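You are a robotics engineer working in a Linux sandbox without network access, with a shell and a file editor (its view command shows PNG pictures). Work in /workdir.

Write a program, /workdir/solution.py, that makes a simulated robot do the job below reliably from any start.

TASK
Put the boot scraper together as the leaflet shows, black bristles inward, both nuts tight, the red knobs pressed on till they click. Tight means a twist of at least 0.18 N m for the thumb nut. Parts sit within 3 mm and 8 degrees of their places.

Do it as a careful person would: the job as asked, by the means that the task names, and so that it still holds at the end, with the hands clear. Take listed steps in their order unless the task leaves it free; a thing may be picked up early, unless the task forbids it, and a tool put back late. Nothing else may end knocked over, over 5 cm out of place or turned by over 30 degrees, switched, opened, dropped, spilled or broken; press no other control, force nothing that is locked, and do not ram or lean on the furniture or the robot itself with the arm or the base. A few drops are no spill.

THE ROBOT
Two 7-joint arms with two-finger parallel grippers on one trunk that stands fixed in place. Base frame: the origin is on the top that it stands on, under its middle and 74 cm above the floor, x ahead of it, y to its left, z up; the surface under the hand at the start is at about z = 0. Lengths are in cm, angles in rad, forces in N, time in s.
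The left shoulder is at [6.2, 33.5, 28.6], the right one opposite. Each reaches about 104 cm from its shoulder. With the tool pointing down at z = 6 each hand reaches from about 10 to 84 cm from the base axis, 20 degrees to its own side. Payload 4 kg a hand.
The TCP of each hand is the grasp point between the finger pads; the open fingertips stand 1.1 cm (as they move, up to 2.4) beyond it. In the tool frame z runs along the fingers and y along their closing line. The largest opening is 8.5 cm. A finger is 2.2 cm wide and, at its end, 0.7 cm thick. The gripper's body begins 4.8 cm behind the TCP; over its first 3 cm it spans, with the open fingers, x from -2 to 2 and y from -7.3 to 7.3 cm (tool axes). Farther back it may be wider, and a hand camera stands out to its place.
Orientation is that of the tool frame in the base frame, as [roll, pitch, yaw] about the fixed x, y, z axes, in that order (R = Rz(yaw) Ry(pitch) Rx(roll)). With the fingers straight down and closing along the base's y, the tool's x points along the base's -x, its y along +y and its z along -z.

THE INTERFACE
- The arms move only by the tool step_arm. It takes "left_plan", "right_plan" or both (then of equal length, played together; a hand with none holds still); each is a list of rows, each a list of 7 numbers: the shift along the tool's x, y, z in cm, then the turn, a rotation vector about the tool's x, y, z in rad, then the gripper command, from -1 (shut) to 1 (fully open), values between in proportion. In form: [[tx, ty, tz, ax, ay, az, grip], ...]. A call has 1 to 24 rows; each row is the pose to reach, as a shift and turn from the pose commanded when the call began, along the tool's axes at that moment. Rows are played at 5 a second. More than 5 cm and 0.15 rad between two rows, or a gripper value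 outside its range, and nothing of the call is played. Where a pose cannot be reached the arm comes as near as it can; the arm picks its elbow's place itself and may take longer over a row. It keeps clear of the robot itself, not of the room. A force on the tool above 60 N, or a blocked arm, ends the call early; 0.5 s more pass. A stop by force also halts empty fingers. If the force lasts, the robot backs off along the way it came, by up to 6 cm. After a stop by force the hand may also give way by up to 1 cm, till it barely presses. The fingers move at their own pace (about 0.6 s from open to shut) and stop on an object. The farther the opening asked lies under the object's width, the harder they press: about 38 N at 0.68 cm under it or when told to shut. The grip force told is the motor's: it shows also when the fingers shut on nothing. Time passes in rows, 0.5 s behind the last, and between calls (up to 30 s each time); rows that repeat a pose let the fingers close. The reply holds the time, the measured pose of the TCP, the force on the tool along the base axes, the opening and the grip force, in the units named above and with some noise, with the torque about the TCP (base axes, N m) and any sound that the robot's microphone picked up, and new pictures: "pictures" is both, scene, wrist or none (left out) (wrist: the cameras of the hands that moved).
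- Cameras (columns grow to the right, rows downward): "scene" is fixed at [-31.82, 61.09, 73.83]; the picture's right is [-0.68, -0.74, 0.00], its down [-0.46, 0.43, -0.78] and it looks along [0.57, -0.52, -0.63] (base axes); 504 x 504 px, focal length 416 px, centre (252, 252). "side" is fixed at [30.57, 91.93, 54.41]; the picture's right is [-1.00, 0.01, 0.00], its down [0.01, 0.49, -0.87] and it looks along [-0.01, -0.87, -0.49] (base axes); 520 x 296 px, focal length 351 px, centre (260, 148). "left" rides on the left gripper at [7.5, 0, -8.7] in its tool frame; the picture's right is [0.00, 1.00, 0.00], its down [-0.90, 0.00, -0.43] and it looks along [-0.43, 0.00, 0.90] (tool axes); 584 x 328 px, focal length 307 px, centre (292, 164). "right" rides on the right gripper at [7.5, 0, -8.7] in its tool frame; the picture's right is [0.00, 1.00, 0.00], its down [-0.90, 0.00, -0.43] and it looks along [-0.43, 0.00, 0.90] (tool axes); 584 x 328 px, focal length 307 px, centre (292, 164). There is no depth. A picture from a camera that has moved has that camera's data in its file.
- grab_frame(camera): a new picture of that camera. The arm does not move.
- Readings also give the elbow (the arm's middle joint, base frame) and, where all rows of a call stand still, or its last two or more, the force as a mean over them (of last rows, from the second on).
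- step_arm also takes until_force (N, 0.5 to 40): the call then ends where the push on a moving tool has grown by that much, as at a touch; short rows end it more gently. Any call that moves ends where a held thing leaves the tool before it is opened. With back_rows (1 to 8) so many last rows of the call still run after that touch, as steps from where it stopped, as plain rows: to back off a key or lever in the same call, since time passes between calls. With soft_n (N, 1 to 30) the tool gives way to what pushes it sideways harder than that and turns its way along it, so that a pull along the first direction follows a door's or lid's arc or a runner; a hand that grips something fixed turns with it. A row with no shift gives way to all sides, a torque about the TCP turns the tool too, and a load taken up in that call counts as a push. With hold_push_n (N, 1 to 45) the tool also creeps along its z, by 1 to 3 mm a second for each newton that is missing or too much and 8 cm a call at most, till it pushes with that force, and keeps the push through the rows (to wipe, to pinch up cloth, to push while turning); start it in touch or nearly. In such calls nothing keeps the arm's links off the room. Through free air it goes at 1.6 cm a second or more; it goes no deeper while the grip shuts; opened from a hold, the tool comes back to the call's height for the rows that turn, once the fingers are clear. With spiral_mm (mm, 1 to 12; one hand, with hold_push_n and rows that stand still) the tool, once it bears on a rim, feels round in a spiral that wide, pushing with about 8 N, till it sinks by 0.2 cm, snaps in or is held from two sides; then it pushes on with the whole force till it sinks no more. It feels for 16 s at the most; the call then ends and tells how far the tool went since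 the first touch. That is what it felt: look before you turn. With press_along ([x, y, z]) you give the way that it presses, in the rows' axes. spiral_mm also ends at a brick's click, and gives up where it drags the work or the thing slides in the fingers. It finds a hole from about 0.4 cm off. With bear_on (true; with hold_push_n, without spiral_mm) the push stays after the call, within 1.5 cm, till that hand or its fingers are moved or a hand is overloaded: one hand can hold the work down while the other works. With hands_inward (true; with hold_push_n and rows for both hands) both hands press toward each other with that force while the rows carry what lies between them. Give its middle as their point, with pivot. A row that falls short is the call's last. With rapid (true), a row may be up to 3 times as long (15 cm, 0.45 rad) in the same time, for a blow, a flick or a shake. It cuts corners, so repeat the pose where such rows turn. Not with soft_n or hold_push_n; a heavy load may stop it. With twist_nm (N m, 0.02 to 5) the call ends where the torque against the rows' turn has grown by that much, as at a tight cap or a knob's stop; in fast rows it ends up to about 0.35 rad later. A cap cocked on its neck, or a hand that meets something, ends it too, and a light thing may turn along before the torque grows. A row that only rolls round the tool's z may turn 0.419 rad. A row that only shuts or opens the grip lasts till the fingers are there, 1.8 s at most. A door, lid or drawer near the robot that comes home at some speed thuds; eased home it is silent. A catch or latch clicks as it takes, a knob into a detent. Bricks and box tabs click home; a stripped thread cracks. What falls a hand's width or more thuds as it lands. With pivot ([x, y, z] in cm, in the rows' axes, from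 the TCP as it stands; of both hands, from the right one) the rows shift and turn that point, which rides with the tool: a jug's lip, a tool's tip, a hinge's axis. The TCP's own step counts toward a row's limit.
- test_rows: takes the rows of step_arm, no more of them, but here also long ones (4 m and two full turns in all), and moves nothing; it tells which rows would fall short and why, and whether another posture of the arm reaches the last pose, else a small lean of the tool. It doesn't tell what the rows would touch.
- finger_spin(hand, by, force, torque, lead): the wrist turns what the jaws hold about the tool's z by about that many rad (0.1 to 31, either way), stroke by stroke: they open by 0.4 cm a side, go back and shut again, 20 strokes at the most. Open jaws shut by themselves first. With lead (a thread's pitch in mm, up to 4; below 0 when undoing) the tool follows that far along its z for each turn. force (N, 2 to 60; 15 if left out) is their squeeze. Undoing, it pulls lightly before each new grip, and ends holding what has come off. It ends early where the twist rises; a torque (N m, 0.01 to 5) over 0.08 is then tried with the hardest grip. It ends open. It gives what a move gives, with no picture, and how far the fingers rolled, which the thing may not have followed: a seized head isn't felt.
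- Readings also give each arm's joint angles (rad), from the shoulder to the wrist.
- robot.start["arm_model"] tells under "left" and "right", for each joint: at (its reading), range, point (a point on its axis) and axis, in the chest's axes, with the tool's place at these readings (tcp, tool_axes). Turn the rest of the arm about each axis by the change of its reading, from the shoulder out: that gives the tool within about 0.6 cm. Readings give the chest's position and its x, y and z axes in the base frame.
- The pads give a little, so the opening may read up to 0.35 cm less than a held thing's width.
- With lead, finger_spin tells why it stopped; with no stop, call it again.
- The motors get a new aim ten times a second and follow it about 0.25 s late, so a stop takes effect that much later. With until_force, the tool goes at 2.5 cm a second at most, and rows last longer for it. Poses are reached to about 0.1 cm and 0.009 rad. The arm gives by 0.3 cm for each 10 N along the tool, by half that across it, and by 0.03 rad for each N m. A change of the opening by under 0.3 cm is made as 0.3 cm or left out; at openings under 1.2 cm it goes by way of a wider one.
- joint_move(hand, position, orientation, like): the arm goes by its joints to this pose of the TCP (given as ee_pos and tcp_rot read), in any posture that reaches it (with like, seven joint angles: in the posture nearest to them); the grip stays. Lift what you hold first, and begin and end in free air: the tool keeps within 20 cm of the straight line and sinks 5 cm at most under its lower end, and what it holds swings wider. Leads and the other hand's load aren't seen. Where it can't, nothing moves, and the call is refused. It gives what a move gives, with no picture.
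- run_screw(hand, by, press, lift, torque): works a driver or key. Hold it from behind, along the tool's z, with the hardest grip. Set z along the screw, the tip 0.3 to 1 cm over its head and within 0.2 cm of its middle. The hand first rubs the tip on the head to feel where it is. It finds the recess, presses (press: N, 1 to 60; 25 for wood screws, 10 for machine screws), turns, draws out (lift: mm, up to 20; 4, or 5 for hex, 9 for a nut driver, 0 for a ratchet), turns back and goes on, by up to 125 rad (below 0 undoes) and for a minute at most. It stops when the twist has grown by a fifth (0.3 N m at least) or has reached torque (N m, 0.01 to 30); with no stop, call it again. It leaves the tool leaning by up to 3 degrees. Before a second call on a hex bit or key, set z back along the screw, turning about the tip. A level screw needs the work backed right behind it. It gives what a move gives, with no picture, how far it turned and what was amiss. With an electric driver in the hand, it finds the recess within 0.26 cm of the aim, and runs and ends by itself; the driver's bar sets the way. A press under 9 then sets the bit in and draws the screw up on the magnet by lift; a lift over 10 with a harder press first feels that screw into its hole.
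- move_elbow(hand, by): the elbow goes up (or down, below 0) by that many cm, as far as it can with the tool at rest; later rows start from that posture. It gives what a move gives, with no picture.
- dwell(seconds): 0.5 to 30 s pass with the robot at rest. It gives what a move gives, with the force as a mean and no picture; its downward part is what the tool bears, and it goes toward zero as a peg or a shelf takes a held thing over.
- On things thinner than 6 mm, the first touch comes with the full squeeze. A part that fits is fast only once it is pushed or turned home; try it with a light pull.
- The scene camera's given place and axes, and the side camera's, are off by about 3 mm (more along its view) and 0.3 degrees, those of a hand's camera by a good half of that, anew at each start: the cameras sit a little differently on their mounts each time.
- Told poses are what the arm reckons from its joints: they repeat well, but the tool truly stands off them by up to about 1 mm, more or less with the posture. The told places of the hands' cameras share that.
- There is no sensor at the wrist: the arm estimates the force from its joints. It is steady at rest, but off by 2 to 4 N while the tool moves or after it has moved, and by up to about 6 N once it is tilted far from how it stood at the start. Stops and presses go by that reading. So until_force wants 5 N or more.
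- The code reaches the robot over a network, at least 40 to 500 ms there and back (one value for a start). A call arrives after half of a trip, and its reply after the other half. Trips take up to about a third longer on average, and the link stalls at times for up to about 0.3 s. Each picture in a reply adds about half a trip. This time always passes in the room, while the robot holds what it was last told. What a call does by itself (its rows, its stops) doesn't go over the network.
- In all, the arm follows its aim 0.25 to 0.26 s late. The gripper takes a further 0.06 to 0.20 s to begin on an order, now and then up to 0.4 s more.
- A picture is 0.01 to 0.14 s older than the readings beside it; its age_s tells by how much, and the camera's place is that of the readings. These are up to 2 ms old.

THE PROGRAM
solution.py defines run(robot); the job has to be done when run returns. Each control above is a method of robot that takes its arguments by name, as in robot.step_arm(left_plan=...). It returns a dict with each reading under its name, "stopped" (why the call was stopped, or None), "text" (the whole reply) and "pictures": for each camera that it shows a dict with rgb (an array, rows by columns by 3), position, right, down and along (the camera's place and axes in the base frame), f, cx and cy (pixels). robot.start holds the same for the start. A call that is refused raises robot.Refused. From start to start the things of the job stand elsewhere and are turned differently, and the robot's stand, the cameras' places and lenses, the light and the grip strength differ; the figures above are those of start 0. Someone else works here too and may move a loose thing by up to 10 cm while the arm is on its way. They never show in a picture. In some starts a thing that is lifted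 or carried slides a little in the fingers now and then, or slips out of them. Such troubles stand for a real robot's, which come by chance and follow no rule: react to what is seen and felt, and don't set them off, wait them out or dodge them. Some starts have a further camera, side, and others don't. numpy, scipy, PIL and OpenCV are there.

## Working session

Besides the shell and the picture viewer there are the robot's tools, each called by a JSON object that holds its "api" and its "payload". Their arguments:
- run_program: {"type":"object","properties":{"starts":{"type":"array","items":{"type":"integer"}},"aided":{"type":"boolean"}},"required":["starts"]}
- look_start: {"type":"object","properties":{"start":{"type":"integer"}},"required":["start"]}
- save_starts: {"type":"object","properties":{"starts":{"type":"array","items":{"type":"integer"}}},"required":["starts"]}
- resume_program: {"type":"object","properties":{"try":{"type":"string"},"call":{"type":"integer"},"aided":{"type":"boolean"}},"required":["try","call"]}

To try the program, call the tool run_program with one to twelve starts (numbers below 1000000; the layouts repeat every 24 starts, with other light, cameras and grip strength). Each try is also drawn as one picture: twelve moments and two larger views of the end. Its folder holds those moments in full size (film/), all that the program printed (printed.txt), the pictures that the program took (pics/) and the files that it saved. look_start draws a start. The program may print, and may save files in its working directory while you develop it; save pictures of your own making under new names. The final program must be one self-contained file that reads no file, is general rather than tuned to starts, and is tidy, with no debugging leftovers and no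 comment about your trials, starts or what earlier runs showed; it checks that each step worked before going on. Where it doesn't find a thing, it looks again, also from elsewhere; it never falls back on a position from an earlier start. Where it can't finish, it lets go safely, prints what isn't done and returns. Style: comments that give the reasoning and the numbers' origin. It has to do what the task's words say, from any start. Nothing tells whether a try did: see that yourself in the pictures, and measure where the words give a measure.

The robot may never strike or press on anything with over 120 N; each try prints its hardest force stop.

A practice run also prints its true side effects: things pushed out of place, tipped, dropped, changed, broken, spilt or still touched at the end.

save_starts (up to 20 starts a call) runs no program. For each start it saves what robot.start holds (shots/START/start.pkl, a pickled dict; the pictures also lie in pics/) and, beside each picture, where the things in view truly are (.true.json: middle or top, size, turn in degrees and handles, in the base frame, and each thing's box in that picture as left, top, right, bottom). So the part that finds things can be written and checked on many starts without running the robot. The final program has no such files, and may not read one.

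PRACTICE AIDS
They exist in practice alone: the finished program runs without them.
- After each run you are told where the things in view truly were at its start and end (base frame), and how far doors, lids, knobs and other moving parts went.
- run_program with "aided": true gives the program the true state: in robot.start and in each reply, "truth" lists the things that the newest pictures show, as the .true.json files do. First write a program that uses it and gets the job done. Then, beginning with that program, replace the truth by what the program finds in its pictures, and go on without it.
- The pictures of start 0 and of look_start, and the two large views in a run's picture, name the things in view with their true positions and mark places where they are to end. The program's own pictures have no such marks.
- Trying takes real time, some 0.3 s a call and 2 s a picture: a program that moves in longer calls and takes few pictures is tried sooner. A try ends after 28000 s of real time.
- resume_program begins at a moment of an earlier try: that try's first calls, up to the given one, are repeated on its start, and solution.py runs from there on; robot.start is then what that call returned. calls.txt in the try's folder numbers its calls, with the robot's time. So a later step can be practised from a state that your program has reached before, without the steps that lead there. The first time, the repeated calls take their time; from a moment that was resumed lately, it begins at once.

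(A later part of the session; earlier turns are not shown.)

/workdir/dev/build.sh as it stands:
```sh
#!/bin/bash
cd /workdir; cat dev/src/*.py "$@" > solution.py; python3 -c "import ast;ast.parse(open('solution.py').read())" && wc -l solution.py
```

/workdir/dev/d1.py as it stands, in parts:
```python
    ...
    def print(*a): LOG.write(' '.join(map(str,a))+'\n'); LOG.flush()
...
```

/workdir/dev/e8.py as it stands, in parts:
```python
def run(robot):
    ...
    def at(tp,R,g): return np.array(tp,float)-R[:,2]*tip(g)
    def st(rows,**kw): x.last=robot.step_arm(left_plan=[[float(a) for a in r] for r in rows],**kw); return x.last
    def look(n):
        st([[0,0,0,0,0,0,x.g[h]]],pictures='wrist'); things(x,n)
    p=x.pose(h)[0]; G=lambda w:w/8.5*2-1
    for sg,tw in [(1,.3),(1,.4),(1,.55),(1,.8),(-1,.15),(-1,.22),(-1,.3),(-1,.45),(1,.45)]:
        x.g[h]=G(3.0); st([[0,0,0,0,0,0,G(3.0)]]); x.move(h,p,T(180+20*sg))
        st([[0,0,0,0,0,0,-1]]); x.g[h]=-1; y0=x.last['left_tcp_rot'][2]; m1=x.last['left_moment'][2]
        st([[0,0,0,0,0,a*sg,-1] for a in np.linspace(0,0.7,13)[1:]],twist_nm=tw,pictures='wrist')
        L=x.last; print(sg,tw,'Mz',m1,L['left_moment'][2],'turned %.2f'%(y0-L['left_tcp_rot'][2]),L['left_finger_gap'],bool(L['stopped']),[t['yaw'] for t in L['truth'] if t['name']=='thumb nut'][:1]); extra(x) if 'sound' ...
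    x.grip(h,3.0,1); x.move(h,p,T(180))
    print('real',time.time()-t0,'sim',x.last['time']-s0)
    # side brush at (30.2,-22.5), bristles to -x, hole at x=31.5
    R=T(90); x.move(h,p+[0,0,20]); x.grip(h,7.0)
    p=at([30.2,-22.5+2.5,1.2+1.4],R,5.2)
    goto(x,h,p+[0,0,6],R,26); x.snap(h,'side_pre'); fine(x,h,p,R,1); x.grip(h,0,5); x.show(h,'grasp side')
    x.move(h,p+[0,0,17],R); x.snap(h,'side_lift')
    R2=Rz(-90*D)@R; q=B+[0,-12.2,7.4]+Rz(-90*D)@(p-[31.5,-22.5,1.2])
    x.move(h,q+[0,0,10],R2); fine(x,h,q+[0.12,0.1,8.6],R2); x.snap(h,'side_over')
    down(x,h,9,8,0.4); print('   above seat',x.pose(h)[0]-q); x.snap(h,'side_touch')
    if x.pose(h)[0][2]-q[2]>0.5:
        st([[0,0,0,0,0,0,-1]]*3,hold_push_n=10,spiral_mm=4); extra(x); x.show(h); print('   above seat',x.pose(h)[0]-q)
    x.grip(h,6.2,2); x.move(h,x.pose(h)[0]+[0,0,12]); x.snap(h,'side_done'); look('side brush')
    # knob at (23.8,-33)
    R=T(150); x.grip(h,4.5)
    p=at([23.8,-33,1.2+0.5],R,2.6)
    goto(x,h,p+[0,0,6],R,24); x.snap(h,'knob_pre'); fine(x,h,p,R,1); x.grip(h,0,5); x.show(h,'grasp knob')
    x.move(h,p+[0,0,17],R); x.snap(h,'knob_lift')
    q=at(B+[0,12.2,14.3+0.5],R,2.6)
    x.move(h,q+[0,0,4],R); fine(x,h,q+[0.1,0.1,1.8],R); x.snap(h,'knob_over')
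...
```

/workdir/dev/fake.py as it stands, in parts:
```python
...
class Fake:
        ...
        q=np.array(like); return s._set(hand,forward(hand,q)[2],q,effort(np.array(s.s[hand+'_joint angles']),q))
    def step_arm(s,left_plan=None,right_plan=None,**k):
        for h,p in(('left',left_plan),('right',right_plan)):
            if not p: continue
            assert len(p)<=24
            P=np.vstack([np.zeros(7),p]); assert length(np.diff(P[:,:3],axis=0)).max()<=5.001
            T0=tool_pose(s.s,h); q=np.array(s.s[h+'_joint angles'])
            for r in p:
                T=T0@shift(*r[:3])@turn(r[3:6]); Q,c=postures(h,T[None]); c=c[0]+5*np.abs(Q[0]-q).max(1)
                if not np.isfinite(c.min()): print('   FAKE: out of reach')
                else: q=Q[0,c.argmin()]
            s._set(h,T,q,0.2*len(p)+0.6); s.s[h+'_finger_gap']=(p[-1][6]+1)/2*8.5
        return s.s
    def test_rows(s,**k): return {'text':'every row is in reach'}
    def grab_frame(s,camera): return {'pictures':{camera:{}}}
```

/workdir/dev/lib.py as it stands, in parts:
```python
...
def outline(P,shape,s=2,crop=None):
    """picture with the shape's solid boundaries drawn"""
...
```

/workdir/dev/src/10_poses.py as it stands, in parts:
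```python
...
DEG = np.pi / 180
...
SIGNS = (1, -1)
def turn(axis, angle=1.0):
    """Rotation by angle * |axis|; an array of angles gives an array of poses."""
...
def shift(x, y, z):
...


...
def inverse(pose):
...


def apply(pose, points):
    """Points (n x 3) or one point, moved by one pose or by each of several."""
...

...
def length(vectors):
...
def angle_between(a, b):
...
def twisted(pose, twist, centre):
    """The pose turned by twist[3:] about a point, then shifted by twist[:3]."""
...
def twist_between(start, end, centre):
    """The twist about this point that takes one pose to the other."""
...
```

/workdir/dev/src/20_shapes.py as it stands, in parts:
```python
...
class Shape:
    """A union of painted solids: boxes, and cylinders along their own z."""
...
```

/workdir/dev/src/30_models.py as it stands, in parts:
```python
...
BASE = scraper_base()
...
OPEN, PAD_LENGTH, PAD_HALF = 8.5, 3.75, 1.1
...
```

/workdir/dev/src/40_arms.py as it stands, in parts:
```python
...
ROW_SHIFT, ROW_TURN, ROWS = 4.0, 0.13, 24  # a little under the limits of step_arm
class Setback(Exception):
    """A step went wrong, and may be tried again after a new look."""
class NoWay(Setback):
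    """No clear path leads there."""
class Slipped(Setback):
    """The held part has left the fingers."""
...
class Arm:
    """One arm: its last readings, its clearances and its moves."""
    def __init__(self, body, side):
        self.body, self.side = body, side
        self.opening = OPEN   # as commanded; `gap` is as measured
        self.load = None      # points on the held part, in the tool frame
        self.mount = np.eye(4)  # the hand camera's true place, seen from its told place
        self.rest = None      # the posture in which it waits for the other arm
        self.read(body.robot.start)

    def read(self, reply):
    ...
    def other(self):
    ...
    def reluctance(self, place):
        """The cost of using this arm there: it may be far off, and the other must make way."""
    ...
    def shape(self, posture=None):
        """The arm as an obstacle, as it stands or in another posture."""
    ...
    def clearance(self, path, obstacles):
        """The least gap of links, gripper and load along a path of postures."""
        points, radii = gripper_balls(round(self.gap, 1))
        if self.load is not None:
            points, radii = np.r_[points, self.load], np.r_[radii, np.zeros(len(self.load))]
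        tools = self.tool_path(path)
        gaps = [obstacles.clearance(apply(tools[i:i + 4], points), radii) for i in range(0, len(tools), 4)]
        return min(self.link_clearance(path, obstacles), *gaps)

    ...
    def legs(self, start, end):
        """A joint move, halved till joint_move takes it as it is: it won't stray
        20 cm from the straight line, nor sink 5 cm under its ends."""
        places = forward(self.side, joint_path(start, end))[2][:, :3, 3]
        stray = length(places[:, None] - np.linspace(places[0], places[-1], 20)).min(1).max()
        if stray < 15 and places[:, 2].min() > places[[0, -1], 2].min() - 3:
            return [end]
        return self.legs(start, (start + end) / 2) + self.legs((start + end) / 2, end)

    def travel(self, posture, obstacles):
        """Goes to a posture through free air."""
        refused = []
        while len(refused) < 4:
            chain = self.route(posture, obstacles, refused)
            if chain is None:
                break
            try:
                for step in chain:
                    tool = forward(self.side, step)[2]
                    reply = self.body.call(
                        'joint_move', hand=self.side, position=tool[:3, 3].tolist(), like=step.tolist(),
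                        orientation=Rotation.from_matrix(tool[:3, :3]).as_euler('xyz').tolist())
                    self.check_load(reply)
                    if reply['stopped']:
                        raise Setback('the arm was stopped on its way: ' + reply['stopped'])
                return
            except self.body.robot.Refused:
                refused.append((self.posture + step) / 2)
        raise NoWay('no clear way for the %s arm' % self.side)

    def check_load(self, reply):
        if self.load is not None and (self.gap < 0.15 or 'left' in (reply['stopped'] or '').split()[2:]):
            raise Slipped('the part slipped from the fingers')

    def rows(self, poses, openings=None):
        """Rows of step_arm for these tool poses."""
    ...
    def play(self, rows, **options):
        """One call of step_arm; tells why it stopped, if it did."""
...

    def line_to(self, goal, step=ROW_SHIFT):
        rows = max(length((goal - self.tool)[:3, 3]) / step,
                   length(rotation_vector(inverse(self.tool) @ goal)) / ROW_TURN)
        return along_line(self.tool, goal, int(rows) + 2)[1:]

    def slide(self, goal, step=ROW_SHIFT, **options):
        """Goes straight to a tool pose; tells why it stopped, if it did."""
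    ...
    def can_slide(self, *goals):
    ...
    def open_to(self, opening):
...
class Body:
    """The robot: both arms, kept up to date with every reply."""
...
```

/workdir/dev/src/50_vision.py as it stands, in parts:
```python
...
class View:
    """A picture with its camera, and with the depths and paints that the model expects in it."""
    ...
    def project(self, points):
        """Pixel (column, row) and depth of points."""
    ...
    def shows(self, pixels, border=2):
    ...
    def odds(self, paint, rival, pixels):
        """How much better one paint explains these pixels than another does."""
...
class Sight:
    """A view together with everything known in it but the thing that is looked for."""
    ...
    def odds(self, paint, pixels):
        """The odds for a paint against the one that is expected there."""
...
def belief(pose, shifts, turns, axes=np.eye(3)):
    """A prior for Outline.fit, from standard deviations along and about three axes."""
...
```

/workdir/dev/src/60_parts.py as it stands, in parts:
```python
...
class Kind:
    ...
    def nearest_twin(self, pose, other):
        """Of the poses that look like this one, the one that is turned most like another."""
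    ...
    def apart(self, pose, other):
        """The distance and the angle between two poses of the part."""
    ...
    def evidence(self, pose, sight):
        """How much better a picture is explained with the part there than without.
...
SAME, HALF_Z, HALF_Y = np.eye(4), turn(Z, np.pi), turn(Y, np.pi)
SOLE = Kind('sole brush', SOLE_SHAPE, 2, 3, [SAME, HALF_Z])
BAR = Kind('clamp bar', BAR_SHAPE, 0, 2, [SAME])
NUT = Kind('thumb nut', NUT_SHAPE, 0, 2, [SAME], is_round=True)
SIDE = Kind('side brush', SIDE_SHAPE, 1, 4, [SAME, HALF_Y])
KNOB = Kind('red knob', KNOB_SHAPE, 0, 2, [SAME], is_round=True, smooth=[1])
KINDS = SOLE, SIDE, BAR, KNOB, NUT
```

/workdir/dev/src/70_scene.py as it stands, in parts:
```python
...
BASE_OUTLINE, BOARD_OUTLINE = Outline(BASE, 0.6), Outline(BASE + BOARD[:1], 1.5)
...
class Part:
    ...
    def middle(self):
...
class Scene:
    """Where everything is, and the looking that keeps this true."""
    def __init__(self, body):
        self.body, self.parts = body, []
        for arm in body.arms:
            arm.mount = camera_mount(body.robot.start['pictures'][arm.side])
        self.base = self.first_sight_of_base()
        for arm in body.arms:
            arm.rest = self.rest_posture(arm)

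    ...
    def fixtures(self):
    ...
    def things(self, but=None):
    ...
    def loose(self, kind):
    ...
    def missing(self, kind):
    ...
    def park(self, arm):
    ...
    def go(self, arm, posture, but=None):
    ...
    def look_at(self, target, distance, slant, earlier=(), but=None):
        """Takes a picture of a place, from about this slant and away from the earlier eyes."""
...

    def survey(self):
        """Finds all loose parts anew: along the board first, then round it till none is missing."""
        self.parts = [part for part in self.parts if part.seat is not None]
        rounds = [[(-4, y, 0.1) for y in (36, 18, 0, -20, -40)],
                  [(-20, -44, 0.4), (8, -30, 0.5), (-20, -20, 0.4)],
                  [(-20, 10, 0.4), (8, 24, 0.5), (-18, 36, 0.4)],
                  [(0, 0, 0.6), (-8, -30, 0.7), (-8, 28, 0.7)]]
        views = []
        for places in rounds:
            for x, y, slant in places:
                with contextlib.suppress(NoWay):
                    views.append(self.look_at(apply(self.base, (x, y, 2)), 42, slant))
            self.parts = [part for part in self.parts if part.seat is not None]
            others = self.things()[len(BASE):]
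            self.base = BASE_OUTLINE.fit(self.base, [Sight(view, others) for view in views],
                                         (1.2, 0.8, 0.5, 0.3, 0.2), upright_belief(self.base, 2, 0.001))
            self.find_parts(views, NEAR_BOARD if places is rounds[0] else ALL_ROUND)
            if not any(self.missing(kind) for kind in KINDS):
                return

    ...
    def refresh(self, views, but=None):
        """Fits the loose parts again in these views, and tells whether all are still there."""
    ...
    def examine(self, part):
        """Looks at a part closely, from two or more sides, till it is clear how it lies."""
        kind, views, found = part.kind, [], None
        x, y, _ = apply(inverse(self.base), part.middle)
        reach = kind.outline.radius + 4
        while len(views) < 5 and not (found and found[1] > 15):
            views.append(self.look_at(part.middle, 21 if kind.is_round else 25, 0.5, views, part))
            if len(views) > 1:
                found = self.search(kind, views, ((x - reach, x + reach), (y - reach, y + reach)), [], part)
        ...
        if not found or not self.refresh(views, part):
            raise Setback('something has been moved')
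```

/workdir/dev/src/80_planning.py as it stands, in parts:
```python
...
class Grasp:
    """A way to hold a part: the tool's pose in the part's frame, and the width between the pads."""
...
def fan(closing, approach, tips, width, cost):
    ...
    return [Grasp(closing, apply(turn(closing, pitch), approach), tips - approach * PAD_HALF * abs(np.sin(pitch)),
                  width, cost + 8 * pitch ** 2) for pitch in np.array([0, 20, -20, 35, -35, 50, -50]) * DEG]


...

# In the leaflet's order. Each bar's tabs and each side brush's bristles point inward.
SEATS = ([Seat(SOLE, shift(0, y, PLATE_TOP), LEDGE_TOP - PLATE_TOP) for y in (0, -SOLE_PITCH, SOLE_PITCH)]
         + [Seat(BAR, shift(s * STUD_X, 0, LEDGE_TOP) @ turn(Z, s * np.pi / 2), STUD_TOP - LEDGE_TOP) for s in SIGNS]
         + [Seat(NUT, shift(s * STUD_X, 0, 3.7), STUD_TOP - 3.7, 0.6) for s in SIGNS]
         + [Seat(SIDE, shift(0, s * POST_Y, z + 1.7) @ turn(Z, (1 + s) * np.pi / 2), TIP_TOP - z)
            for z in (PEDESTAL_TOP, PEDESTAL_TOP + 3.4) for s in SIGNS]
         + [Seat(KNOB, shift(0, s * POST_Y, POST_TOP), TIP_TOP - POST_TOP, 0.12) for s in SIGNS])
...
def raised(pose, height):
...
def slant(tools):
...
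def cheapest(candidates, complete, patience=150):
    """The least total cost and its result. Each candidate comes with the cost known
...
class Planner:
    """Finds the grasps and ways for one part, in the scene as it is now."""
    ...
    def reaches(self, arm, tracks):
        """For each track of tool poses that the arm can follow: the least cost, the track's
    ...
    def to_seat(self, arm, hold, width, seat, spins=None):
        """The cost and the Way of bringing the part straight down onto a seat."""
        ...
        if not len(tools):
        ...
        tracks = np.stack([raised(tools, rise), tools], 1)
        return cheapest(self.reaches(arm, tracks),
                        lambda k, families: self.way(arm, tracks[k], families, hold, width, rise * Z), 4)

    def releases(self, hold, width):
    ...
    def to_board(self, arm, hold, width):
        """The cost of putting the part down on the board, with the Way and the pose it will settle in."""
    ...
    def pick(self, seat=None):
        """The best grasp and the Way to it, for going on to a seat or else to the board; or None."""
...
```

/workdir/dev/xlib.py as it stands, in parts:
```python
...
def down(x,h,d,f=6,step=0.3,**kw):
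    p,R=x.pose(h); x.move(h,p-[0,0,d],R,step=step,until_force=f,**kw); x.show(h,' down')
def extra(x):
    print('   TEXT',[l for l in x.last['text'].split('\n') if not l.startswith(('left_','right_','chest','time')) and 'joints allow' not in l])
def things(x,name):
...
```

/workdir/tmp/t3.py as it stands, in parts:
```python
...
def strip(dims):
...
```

```bash
cd /workdir; python3 - <<'E'
p='/workdir/dev/src/80_planning.py'; s=open(p).read()
s=s.replace("""        return cheapest(self.reaches(arm, tracks),
                        lambda k, families: self.way(arm, tracks[k], families, hold, width, rise * Z), 4)
""","""        return cheapest([(cost + 14 * slant(tools[k]) ** 2, k, families)
                         for cost, k, families in self.reaches(arm, tracks)],
                        lambda k, families: self.way(arm, tracks[k], families, hold, width, rise * Z), 4)
""")
s=s.replace("width, cost + 8 * pitch ** 2)","width, cost + 4 * pitch ** 2)")
open(p,'w').write(s)

p='/workdir/dev/src/40_arms.py'; s=open(p).read()
s=s.replace("""        self.load = None      # points on the held part, in the tool frame
""","""        self.part = None      # the part that it holds,
        self.hold = None      # the tool's pose in that part's frame,
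        self.width = None     # and the gap that was read as the fingers shut on it
""")
s=s.replace("""        if self.load is not None:
            points, radii = np.r_[points, self.load], np.r_[radii, np.zeros(len(self.load))]
""","""        if self.part:
            load = apply(inverse(self.hold), self.part.kind.points[::2])
            points, radii = np.r_[points, load], np.r_[radii, np.zeros(len(load))]
""")
s=s.replace("""        if self.load is not None and (self.gap < 0.15 or 'left' in (reply['stopped'] or '').split()[2:]):
            raise Slipped('the part slipped from the fingers')
""","""        if self.part:
            self.part.pose = self.tool @ inverse(self.hold)
            if self.gap < max(self.width - 1.0, self.width / 3):
                raise Slipped('a %s slipped from the fingers' % self.part.kind.name)
""")
s=s.replace("self.check_load(reply)","self.check_load()").replace("def check_load(self, reply):","def check_load(self):")
open(p,'w').write(s)

p='/workdir/dev/src/70_scene.py'; s=open(p).read()
s=s.replace("""    def survey(self):""","""    def base_in(self, views, but=None):
        \"\"\"The scraper's frame as these views show it. From close by, this makes up for the arm's
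        own error in that posture, which is up to a millimetre.\"\"\"
        others = self.things(but)[len(BASE):] + (but.shape if but else Shape())
        prior = belief(self.base, (0.12, 0.12, 0.05), (0.002, 0.002, 0.004))
        return BASE_OUTLINE.fit(self.base, [Sight(view, others) for view in views], (0.4, 0.25, 0.15), prior)

    def survey(self):""")
open(p,'w').write(s)
E
cat > dev/src/90_job.py <<'E'


# ---------------------------------------------------------------- the job

TOUCH = 8.0          # the force reading drifts by up to 6 N, so less would stop the arm in free air
TIGHT = 0.4          # N m; about twice what is asked, as the torque reading is coarse
STROKE = 0.6         # the fingers clear the bar's tabs within this angle of its length, either way
STILL = 8            # rows of a call that only pushes


class Job:
    def __init__(self, body):
        self.body, self.scene = body, Scene(body)

    # ---- taking and holding

    def take(self, part, grasp, way):
        """Picks a part up. A last picture from the hand shows whether it still lies there."""
        arm, kind, planned = way.arm, part.kind, part.pose
        arm.open_to(way.opening)
        self.scene.go(arm, way.posture)
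        view = self.scene.view(arm)
        sights = self.scene.sights([view], part.middle, part)
        prior = belief(planned, (0.12, 0.12, 0.05), (0.02, 0.02, 0.03))
        part.pose = kind.outline.fit(planned, sights, (0.4, 0.25, 0.15), prior) if sights else planned
        if not (sights and self.scene.refresh([view], part) and kind.shows(part.pose, sights)):
            raise Setback('something has been moved')
        seen = shift(*part.middle - kind.middle(planned)) if kind.is_round else part.pose @ inverse(planned)
        start, tool, *exit = (seen @ pose for pose in (way.start, way.tool, *way.exit))
        part.failures.append((arm.side, way.tool))
        if not arm.can_slide(start, tool, *exit):
            raise NoWay("the arm can't reach a " + kind.name)
        if arm.slide(tool @ shift(0, 0, -2.5), until_force=12) or arm.slide(tool, 0.6, until_force=12):
            arm.slide(start)
            raise Setback('the fingers met something on their way to a ' + kind.name)
        arm.open_to(0)
        if not -0.45 < arm.gap - grasp.width < 0.35 or arm.gap < 0.1:
            arm.open_to(way.opening)
            arm.slide(start)
            raise Setback("the fingers didn't shut on the " + kind.name)
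        arm.part, arm.width = part, arm.gap
        arm.hold = self.squared(kind, inverse(part.pose) @ arm.tool, grasp.pose)
        for pose in exit:
            if arm.slide(pose, 0.8, until_force=15):
                raise Setback('a %s is caught' % kind.name)
        part.failures.pop()

    @staticmethod
    def squared(kind, hold, planned):
        """The pads centre a part and square it up; only its place and pitch between them stay as they were."""
        part = inverse(planned) if not kind.is_round else inverse(planned)
        seen = kind.nearest_twin(inverse(hold), part)
        twist = twist_between(part, seen, kind.middle(part)) * [1, 0, 1, 0, 1, 0]
        return inverse(twisted(part, twist, kind.middle(part)))

    def look_in_hand(self, arm):
        """Takes a picture and finds the part between the fingers, where it may have slid."""
        part, kind, view = arm.part, arm.part.kind, self.scene.view(arm)
        sights, axes, pads = [Sight(view, self.scene.things(part))], arm.tool[:3, :3], apply(arm.tool, 1.5 * Z)
        steady = kind.outline.fit(part.pose, sights, (0.3, 0.2, 0.15),
                                  belief(part.pose, (0.1, 0.04, 0.07), (0.01, 0.03, 0.015), axes))
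        slid = []
        for x, z, pitch in itertools.product((-0.7, 0, 0.7), (0, 0.7), (-0.25, 0, 0.25)):
            pose = twisted(part.pose, np.r_[axes @ (x, 0, z), axes[:, 1] * pitch], pads)
            slid.append(kind.outline.fit(pose, sights, (0.7, 0.45, 0.3, 0.2, 0.15),
                                         belief(pose, (1, 0.05, 1), (0.02, 0.3, 0.03), axes)))
        best = max(slid, key=lambda pose: kind.evidence(pose, sights[0]))
        if kind.evidence(best, sights[0]) < 1.1 * kind.evidence(steady, sights[0]) + 5:
            best = steady
        if not kind.shows(best, sights):
            raise Setback("a %s doesn't lie well in the fingers" % kind.name)
        part.pose = kind.nearest_twin(best, part.pose)
        arm.hold = inverse(part.pose) @ arm.tool
        return view

    def let_go(self, arm, opening):
        arm.part = None
        arm.open_to(opening)

    def put_down(self, arm):
        """Lays the held part on a free spot of the board, as near to upright as can be."""
        part = arm.part
        plan = Planner(self.scene, part).to_board(arm, arm.hold, arm.width)[1]
        if plan is None:
            raise NoWay('no room to put a %s down' % part.kind.name)
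        way, settled = plan
        self.scene.go(arm, way.posture, part)
        view = self.scene.view(arm)
        if any(Sight(view).odds(PLANK, view.project(settled[None, :3, 3])[0]) < -9):
            raise Setback('the spot is taken')
        arm.slide(raised(way.tool, 1.0), 1.0, until_force=TOUCH) or arm.slide(raised(way.tool, -0.25), 0.2, until_force=5)
        self.let_go(arm, way.opening)
        part.pose = settled
        arm.slide(arm.tool @ shift(0, 0, -5), 0.6, until_force=20)

    # ---- fitting

    def line_up(self, arm, seat):
        """The tool's pose with the held part on its seat, from a picture that shows both."""
        part = arm.part
        view = self.look_in_hand(arm)
        target = part.kind.nearest_twin(self.scene.base_in([view], part) @ seat.pose, part.pose)
        return raised(target @ arm.hold, seat.proud)

    def insert(self, arm, seat):
        """Lowers the held part onto its seat. Where it stands on a rim, the arm feels for the way in."""
        goal = self.line_up(arm, seat)
        arm.slide(raised(goal, seat.entry - seat.proud + 0.7), until_force=12)
        goal = self.line_up(arm, seat)
        arm.slide(raised(goal, seat.entry - seat.proud + 0.3))
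        for attempt in range(4):
            arm.slide(raised(shift(*arm.tool[:3, 3] - goal[:3, 3]) @ goal if attempt else goal,
                             -0.2 - ((arm.tool - goal)[2, 3] if attempt else 0)), 0.35, until_force=TOUCH)
            if (arm.tool - goal)[2, 3] < 0.22:
                return True
            down = (-arm.tool[2, :3]).tolist()
            options = {'spiral_mm': 3} if attempt else {}
            arm.play(arm.rows([arm.tool] * 4), hold_push_n=10, press_along=down, **options)
            if (arm.tool - goal)[2, 3] < 0.22:
                return True
        return False

    def sits(self, part, seat, views):
        """Whether these views show the part on the seat, within 2.5 mm and 6 degrees."""
        kind, base = part.kind, self.scene.base_in(views, part)
        expected = kind.nearest_twin(raised(base @ seat.pose, 0 if part.is_home else seat.proud), part.pose)
        sights = self.scene.sights(views, kind.middle(expected), part)
        if not sights:
            return False
        pose = kind.outline.fit(expected, sights, (0.6, 0.4, 0.25, 0.15), belief(expected, (0.1, 0.1, 0.5), (0.06,) * 3))
        distance, angle = kind.apart(pose, expected)
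        return distance < 0.25 and angle < 6 * DEG and kind.shows(pose, sights)

    def confirm(self, part, seat, views):
        """Checks a part on its seat; if the first picture leaves doubt, from other sides too."""
        part.pose = part.kind.nearest_twin(raised(self.scene.base @ seat.pose, 0 if part.is_home else seat.proud), part.pose)
        while not (views and self.sits(part, seat, views[-2:])):
            if len(views) > 3:
                part.seat, part.is_home = None, False
                raise Setback("a %s doesn't sit in its place" % part.kind.name)
            views = views + [self.scene.look_at(part.middle, 22, 0.5, views, part)]
        part.seat = seat

    def fit(self, arm, seat):
        """Carries the held part to its seat and leaves it there."""
        part = arm.part
        for _ in range(3):
            way = Planner(self.scene, part).to_seat(arm, arm.hold, arm.width, seat)[1]
            if way is None:
                break
            self.scene.go(arm, way.posture, part)
            if self.insert(arm, seat):
                self.let_go(arm, way.opening)
                arm.slide(raised(arm.tool, 6), 1.0, until_force=20)
                return self.confirm(part, seat, [self.scene.view(arm)])
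            arm.slide(raised(arm.tool, (way.start - arm.tool)[2, 3]), 1.0, until_force=25)
            self.look_in_hand(arm)
        raise Setback("a %s won't go onto its seat" % part.kind.name)

    def over(self, part, tips, width, spins):
        """Brings a hand over a seated part, fingers down. Returns the arm and the tool's
        pose with the fingertips so high over the part's seat."""
        hold, planner = Grasp(Y, -Z, tips * Z, width).pose, Planner(self.scene, part)
        plans = [(arm.reluctance(part.middle), arm) for arm in self.body.arms]
        way = cheapest(plans, lambda arm: planner.to_seat(arm, hold, width, part.seat, spins))[1]
        if way is None:
            raise NoWay('no hand reaches the ' + part.kind.name)
        way.arm.open_to(width and way.opening)
        self.scene.go(way.arm, way.posture)
        return way.arm, self.scene.base_in([self.scene.view(way.arm)]) @ inverse(self.scene.base) @ way.tool

    def tighten(self, part):
        """Screws a nut down, stroke by stroke, till the twist rises. It takes about six turns."""
        arm, tool = self.over(part, 0.75, 2.6, turn(Z, np.pi / 2 * np.array(SIGNS)) if False else turn(Z, np.array([0, np.pi])))
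        stops = 0
        if arm.slide(tool, 0.6, until_force=12):
            raise Setback('the fingers met something beside a nut')
        for stroke in range(70):
            arm.opening = 3.2
            back = arm.line_to(tool @ turn(Z, -STROKE), turning=0.4)
            arm.play(arm.rows([arm.tool, *back, back[-1]], [3.2] * (len(back) + 1) + [0]))
            arm.opening = 0
            if abs(arm.gap - 2.6) > 0.4:
                raise Setback("the fingers didn't shut on the nut")
            options = {'hold_push_n': 6} if stroke == 0 else {'twist_nm': TIGHT}
            stopped = arm.play(arm.rows(arm.line_to(tool @ turn(Z, STROKE), turning=0.16)), **options)
            stops = stops + 1 if stopped else 0
            if stops == 2:
                break
        arm.open_to(3.2)
        arm.slide(tool)
        arm.slide(raised(tool, 6), 1.0, until_force=20)
        if stops < 2:
            raise Setback("a nut doesn't get tight")
        part.is_home = True
        self.confirm(part, part.seat, [self.scene.view(arm)])

    def press(self, part):
        """Presses a knob on with the shut fingertips till it clicks."""
        arm, tool = self.over(part, 2.09 + part.seat.proud, 0, None)
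        arm.slide(raised(tool, -0.3), 0.35, until_force=TOUCH)
        heard = ''
        for force in (20, 30, 38, 45):
            if 'heard' not in heard:
                arm.play(arm.rows([arm.tool] * STILL), hold_push_n=force)
                heard = self.body.reply['text']
        arm.slide(raised(tool, 6))
        if 'heard' not in heard:
            raise Setback("a knob doesn't click")
        part.is_home = True
        self.confirm(part, part.seat, [self.scene.view(arm)])

    # ---- the order of work

    def bring(self, seat):
        """One move toward filling a seat: a part goes onto it, or is laid down better."""
        parts = sorted(self.scene.loose(seat.kind), key=lambda part: (len(part.failures), -abs(part.pose[2, 2])))
        if not parts:
            raise Setback('no %s was found' % seat.kind.name)
        part = parts[0]
        self.scene.examine(part)
        planner = Planner(self.scene, part)
        if plan := planner.pick(seat):
            self.take(part, *plan)
            self.look_in_hand(plan[1].arm)
            self.fit(plan[1].arm, seat)
        elif plan := planner.pick():
            self.take(part, *plan)
            self.look_in_hand(plan[1].arm)
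            self.put_down(plan[1].arm)
        else:
            part.failures.append((None, None))
            raise Setback("a %s can't be grasped" % seat.kind.name)

    def steps_left(self):
        """What is still to do, in the leaflet's order."""
        steps = []
        for seat in SEATS:
            part = next((part for part in self.scene.parts if part.seat is seat), None)
            if part is None:
                steps.append((self.bring, seat))
            elif seat.proud and not part.is_home:
                steps.append((self.tighten if seat.kind is NUT else self.press, part))
        return steps

    def free_hands(self):
        for arm in self.body.arms:
            if arm.part:
                try:
                    arm.check_load()
                    self.put_down(arm)
                except Setback:
                    self.let_go(arm, OPEN)

    def work(self):
        is_known = False
        for _ in range(45):
            try:
                if not is_known:
                    self.free_hands()
                    self.scene.survey()
                    is_known = True
                if not self.steps_left():
                    return
                action, thing = self.steps_left()[0]
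                action(thing)
            except Setback as setback:
                print('Setback:', setback)
                is_known = False


def run(robot):
    job = Job(Body(robot))
    job.work()
    job.free_hands()
    for arm in job.body.arms:
        job.scene.park(arm)
    print('left:', len(job.steps_left()))
E
python3 - <<'E'
p='/workdir/dev/src/40_arms.py'; s=open(p).read()
s=s.replace("def line_to(self, goal, step=ROW_SHIFT):","def line_to(self, goal, step=ROW_SHIFT, turning=ROW_TURN):").replace("@ goal)) / ROW_TURN)","@ goal)) / turning)")
open(p,'w').write(s)
E
cat > dev/log.py <<'E'


# ======== development logging ========
import pickle as _pk, time as _tm, traceback as _tb, os as _os
from PIL import Image as _Im
np.set_printoptions(precision=2,suppress=True,linewidth=200)
_L=open('log.txt','w'); _S={'n':0,'tag':'','body':None,'truth':[],'t0':_tm.time()}
_TK={'sole brush':(0,0,2.2),'clamp bar':(0,.45,1.5),'side brush':(0,1.3,0),'thumb nut':(0,0,.8),'red knob':(0,0,1.05)}
def log(*a):
    t=_S['body'].reply['time'] if _S['body'] else 0
    print('%6.1f'%t,*a,file=_L,flush=True)
def _cmp(kind,pose):
    T=[t for t in _S['truth'] if t['name']==kind.name]
    if not T: return ''
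    c=apply(pose,_TK[kind.name]); t=min(T,key=lambda t:length(c-t['centre']))
    return 'err %s tilt %.0f/%d'%(c-t['centre'],angle_between(pose[:3,2],Z)/DEG,t['tilt'])
_call=Body.call
def _c(self,name,**k):
    _S['body']=self
    try: r=_call(self,name,**k)
    except self.robot.Refused as e:
        log('   REFUSED',name,str(e)[:200]); raise
    side=k.get('hand') or ('left' if 'left_plan' in k else 'right'); arm=[a for a in self.arms if a.side==side][0]
    extra=[l for l in r['text'].split('\n') if not l.startswith(('left_','right_','chest','time')) and 'joints allow' not in l and l.strip()]
    opts={a:b for a,b in k.items() if a in('until_force','hold_push_n','spiral_mm','twist_nm')}
    if name=='joint_move': opts={'dq':round(float(np.abs(np.array(k['like'])-arm.posture).max()),2)}
    log('     ',name[:5],side[0],len(k.get(side+'_plan',[])),opts,arm.tool[:3,3],'F',arm.force,'Mz',r[side+'_moment'][2],'gap %.2f'%arm.gap,' | '.join(e[:170] for e in extra))
    return r
Body.call=_c
_cs=Arm.can_slide
def _can(self,*g):
    r=_cs(self,*g)
    if not r: log('   TEST',self.body.robot.test_rows(**{self.side+'_plan':self.rows(g)})['text'][:400])
    return r
Arm.can_slide=_can
def _view(self,arm):
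    r=self.body.robot.grab_frame(camera=arm.side); P=r['pictures'][arm.side]; _S['truth']=r.get('truth') or []
    _S['n']+=1; name='%03d_%s'%(_S['n'],_S['tag'])
    _pk.dump({**P,'side':arm.side,'truth':r.get('truth'),'B':self.base,'mount':arm.mount,'hold':arm.hold if arm.part else None,
              'parts':[(p.kind.name,p.pose,SEATS.index(p.seat) if p.seat else None,p is arm.part) for p in self.parts],
              'read':{k:v for k,v in self.body.reply.items() if k not in('pictures','truth','arm_model')}},open(name+'.pkl','wb'))
    log('    view',name)
    return View(P,self.fixtures()+arm.shape()+arm.other.shape(),arm.mount)
Scene.view=_view
def _wrap(cls,name,before=None,after=None):
    f=getattr(cls,name)
    def g(self,*a,**k):
        old=_S['tag']; _S['tag']=name; t0=_tm.process_time()
        if before: log(name,before(self,*a))
        try:
            r=f(self,*a,**k)
            if after: log('  ',name,'->',after(self,r,*a),'cpu %.1f'%(_tm.process_time()-t0))
            return r
        except Setback as e:
            log('  ',name,'SETBACK',e); raise
        finally: _S['tag']=old
    setattr(cls,name,g)
def _pb(sc,p): return '%s at %s tilt %.0f'%(p.kind.name,apply(inverse(sc.base),p.middle).round(1),angle_between(p.pose[:3,2],Z)/DEG)
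_wrap(Scene,'survey',lambda s:'',lambda s,r:'base %s missing %s'%(s.base[:3,3],[s.missing(k) for k in KINDS]))
_wrap(Scene,'examine',lambda s,p:_pb(s,p),lambda s,r,p:_pb(s,p)+' '+_cmp(p.kind,p.pose))
_wrap(Scene,'base_in',None,lambda s,r,*a:'%s'%(twist_between(s.base,r,s.base[:3,3])*[1,1,1,57,57,57]))
_wrap(Job,'take',lambda s,p,g,w:'%s %s slant %.0f open +%.1f hold %s'%(p.kind.name,w.arm.side,slant(w.tool)/DEG,w.opening-g.width,g.pose[:3,3]))
_lih=Job.look_in_hand
def _l(self,arm):
    old=arm.part.pose; tag=_S['tag']; _S['tag']='hand'
    try: v=_lih(self,arm)
    finally: _S['tag']=tag
    t=twist_between(old,arm.part.pose,arm.part.kind.middle(old)); R=arm.tool[:3,:3]
    log('   in hand moved',t[:3]@R,t[3:]@R/DEG,_cmp(arm.part.kind,arm.part.pose)); return v
Job.look_in_hand=_l
_wrap(Job,'put_down',lambda s,a:'',lambda s,r,a:'')
_wrap(Job,'line_up',None,lambda s,r,a,seat:'goal %s off %s'%(r[:3,3],(a.tool-r)[:3,3]))
_wrap(Job,'insert',lambda s,a,seat:'seat %d'%SEATS.index(seat),lambda s,r,*a:r)
_wrap(Job,'sits',None,lambda s,r,p,*a:'%s %s'%(r,_cmp(p.kind,p.pose)))
_wrap(Job,'confirm'); _wrap(Job,'fit')
_wrap(Job,'tighten',lambda s,p:'',lambda s,r,p:''); _wrap(Job,'press',lambda s,p:'',lambda s,r,p:'')
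_run=run
def run(robot):
    try: _run(robot)
    except Exception: log(_tb.format_exc()); print(_tb.format_exc()[-1500:])
    print('sim %.0f real %.0f'%(_S['body'].reply['time'],_tm.time()-_S['t0']))
E
dev/build.sh dev/log.py
```

```text
1965 solution.py
```

{"api": "run_program", "payload": {"starts": [4,3], "aided": true}}

```text
start 4: the program ran to its end; ended at 1976 s after 944 calls; force stops 0; side effects: none; picture: runs/013_start4/film.png
truly, at the start (base frame, cm): sole brush middle [27.0, 22.0, 3.4], turned -90.0 degrees; sole brush middle [27.0, 29.0, 3.4], turned -90.0 degrees; sole brush middle [27.0, 36.0, 3.4], turned -90.0 degrees; clamp bar middle [39.9, 28.0, 3.5], turned -90.0 degrees; clamp bar middle [45.5, 28.0, 3.5], turned 90.0 degrees; side brush middle [30.2, -22.5, 2.9], turned -180.0 degrees; side brush middle [32.4, -39.7, 2.9], turned -15.0 degrees; side brush middle [40.3, -25.9, 2.9], turned -77.0 degrees; side brush middle [48.1, -36.0, 2.9], turned -87.0 degrees; thumb nut middle [17.7, -20.0, 2.0], turned -113.0 degrees; red knob middle [23.8, -33.0, 2.3], turned 17.0 degrees; thumb nut middle [16.0, -30.6, 1.3], turned -3.0 degrees; red knob middle [18.5, -26.1, 2.3], turned 91.0 degrees; boot scraper leaflet middle [61.3, 1.0, 13.3], turned -90.0 degrees; boot scraper base middle [34.0, 1.0, 8.3], turned -90.0 degrees; boot scraper board middle [34.0, 1.0, 1.0], turned -90.0 degrees
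truly, at the end (base frame, cm): sole brush middle [27.1, 25.0, 3.4], turned -90.0 degrees; sole brush middle [27.0, 29.0, 3.4], turned -90.0 degrees; sole brush middle [33.9, 1.0, 4.6], turned -90.0 degrees; clamp bar middle [39.9, 28.0, 3.5], turned -90.0 degrees; clamp bar middle [45.5, 28.0, 3.5], turned 90.0 degrees; side brush middle [30.2, -22.5, 2.9], turned -180.0 degrees; side brush middle [32.4, -39.7, 2.9], turned -15.0 degrees; side brush middle [40.3, -25.9, 2.9], turned -77.0 degrees; side brush middle [48.1, -36.0, 2.9], turned -87.0 degrees; thumb nut middle [17.7, -20.0, 2.0], turned -113.0 degrees; red knob middle [23.8, -33.0, 2.3], turned 17.0 degrees; thumb nut middle [16.0, -30.6, 1.3], turned -3.0 degrees; red knob middle [18.5, -26.1, 2.3], turned 91.0 degrees; blue football shirt middle [31.6, 55.0, 4.2], its own corners (two of the hem, then the upper outer ends) [[25.2, 55.7, 0.6], [33.1, 57.4, 0.5], [34.4, 47.6, 3.0], [26.0, 60.1, 0.5]], the middle of its top edge [40.8, 49.0, 0.6], 15% lying open; small laundry basket middle [31.5, 54.5, 4.3], turned -90.0 degrees
Setback: something has been moved
Setback: a sole brush can't be grasped
Setback: a sole brush can't be grasped
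Setback: a sole brush can't be grasped
Setback: a sole brush can't be grasped
Setback: a sole brush can't be grasped
Setback: a sole brush can't be grasped
Setback: a sole brush can't be grasped
Setback: a sole brush can't be grasped
Setback: a sole brush can't be grasped
Setback: a sole brush can't be grasped
Setback: a sole brush can't be grasped
Setback: a sole brush can't be grasped
Setback: a sole brush can't be grasped
Setback: a sole brush can't be grasped
Setback: a sole brush can't be grasped
Setback: a sole brush can't be grasped
Setback: a sole brush can't be grasped
Setback: a sole brush can't be grasped
Setback: a sole brush can't be grasped
Setback: a sole brush can't be grasped
Setback: a sole brush can't be grasped
Setback: a sole brush can't be grasped
Setback: a sole brush can't be grasped
Setback: a sole brush can't be grasped
Setback: a sole brush can't be grasped
Setback: a sole brush can't be grasped
Setback: a sole brush can't be grasped
Setback: a sole brush can't be grasped
Setback: a sole brush can't be grasped
Setback: a sole brush can't be grasped
Setback: a sole brush can't be grasped
Setback: a sole brush can't be grasped
Setback: a sole brush can't be grasped
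Setback: a sole brush can't be grasped
Setback: a sole brush can't be grasped
Setback: a sole brush can't be grasped
Setback: a sole brush can't be grasped
Setback: a sole brush can't be grasped
Setback: a sole brush can't be grasped
Setback: a sole brush can't be grasped
Setback: a sole brush can't be grasped
Setback: a sole brush can't be grasped
Setback: a sole brush can't be grasped
left: 12
sim 1976 real 1992

start 3: the program ran to its end; ended at 3085 s after 1559 calls; force stops 0; side effects: none; picture: runs/013_start3/film.png
truly, at the start (base frame, cm): sole brush middle [23.6, 34.9, 3.4], turned -88.0 degrees; sole brush middle [19.8, 44.3, 3.4], turned 89.0 degrees; sole brush middle [27.0, 51.0, 3.4], turned -90.0 degrees; clamp bar middle [39.9, 43.0, 3.5], turned -90.0 degrees; clamp bar middle [45.5, 43.0, 3.5], turned 90.0 degrees; side brush middle [30.2, -7.5, 2.9], turned -180.0 degrees; side brush middle [32.2, -21.2, 2.9], turned 123.0 degrees; side brush middle [40.7, -7.9, 2.9], turned 73.0 degrees; side brush middle [45.2, -24.9, 2.9], turned 152.0 degrees; thumb nut middle [18.7, -1.3, 2.0], turned 143.0 degrees; red knob middle [20.8, -22.0, 2.3], turned -166.0 degrees; thumb nut middle [13.9, -23.4, 0.8], turned -10.0 degrees; red knob middle [19.5, -10.6, 2.3], turned 48.0 degrees; boot scraper leaflet middle [61.3, 16.0, 13.3], turned -90.0 degrees; boot scraper base middle [34.0, 16.0, 8.3], turned -90.0 degrees; boot scraper board middle [34.0, 16.0, 1.0], turned -90.0 degrees
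truly, at the end (base frame, cm): sole brush middle [34.1, 16.0, 4.6], turned -90.0 degrees; sole brush middle [34.1, 11.0, 4.6], turned 90.0 degrees; sole brush middle [34.0, 21.0, 4.6], turned -90.0 degrees; clamp bar middle [24.9, 45.9, 2.7], turned -90.0 degrees; clamp bar middle [40.0, 54.9, 2.7], turned -180.0 degrees; side brush middle [30.2, -7.5, 2.9], turned -180.0 degrees; side brush middle [32.2, -21.2, 2.9], turned 123.0 degrees; side brush middle [40.7, -7.9, 2.9], turned 73.0 degrees; side brush middle [45.2, -24.9, 2.9], turned 152.0 degrees; thumb nut middle [18.7, -1.3, 2.0], turned 143.0 degrees; red knob middle [20.8, -22.0, 2.3], turned -166.0 degrees; thumb nut middle [13.9, -23.4, 0.8], turned -10.0 degrees; red knob middle [19.5, -10.6, 2.3], turned 48.0 degrees; blue football shirt middle [31.6, 70.0, 4.2], its own corners (two of the hem, then the upper outer ends) [[25.2, 70.7, 0.6], [33.1, 72.4, 0.5], [34.4, 62.6, 3.0], [26.0, 75.1, 0.5]], the middle of its top edge [40.8, 64.0, 0.6], 15% lying open; small laundry basket middle [31.5, 69.5, 4.3], turned -90.0 degrees
Setback: a sole brush can't be grasped
Setback: a clamp bar doesn't lie well in the fingers
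Setback: a clamp bar doesn't lie well in the fingers
Setback: a clamp bar doesn't lie well in the fingers
Setback: a clamp bar doesn't lie well in the fingers
Setback: the fingers met something on their way to a clamp bar
Setback: a clamp bar doesn't lie well in the fingers
Setback: a clamp bar doesn't lie well in the fingers
Setback: a clamp bar doesn't lie well in the fingers
Setback: a clamp bar doesn't lie well in the fingers
Setback: a clamp bar doesn't lie well in the fingers
Setback: a clamp bar doesn't lie well in the fingers
Setback: a clamp bar doesn't lie well in the fingers
Setback: a clamp bar doesn't lie well in the fingers
Setback: a clamp bar doesn't lie well in the fingers
Setback: a clamp bar doesn't lie well in the fingers
Setback: a clamp bar doesn't lie well in the fingers
Setback: a clamp bar doesn't lie well in the fingers
Setback: a clamp bar doesn't lie well in the fingers
Setback: a clamp bar doesn't lie well in the fingers
Setback: a clamp bar doesn't lie well in the fingers
Setback: a clamp bar doesn't lie well in the fingers
Setback: a clamp bar doesn't lie well in the fingers
Setback: a clamp bar doesn't lie well in the fingers
Setback: a clamp bar doesn't lie well in the fingers
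Setback: a clamp bar doesn't lie well in the fingers
Setback: a clamp bar doesn't lie well in the fingers
Setback: a clamp bar doesn't lie well in the fingers
Setback: a clamp bar doesn't lie well in the fingers
Setback: a clamp bar doesn't lie well in the fingers
Setback: a clamp bar doesn't lie well in the fingers
Setback: a clamp bar doesn't lie well in the fingers
Setback: a clamp bar doesn't lie well in the fingers
Setback: a clamp bar doesn't lie well in the fingers
Setback: a clamp bar doesn't lie well in the fingers
Setback: a clamp bar doesn't lie well in the fingers
Setback: a clamp bar doesn't lie well in the fingers
Setback: a clamp bar doesn't lie well in the fingers
Setback: a clamp bar doesn't lie well in the fingers
Setback: a clamp bar doesn't lie well in the fingers
Setback: a clamp bar doesn't lie well in the fingers
Setback: a clamp bar doesn't lie well in the fingers
left: 10
sim 3085 real 3129
```

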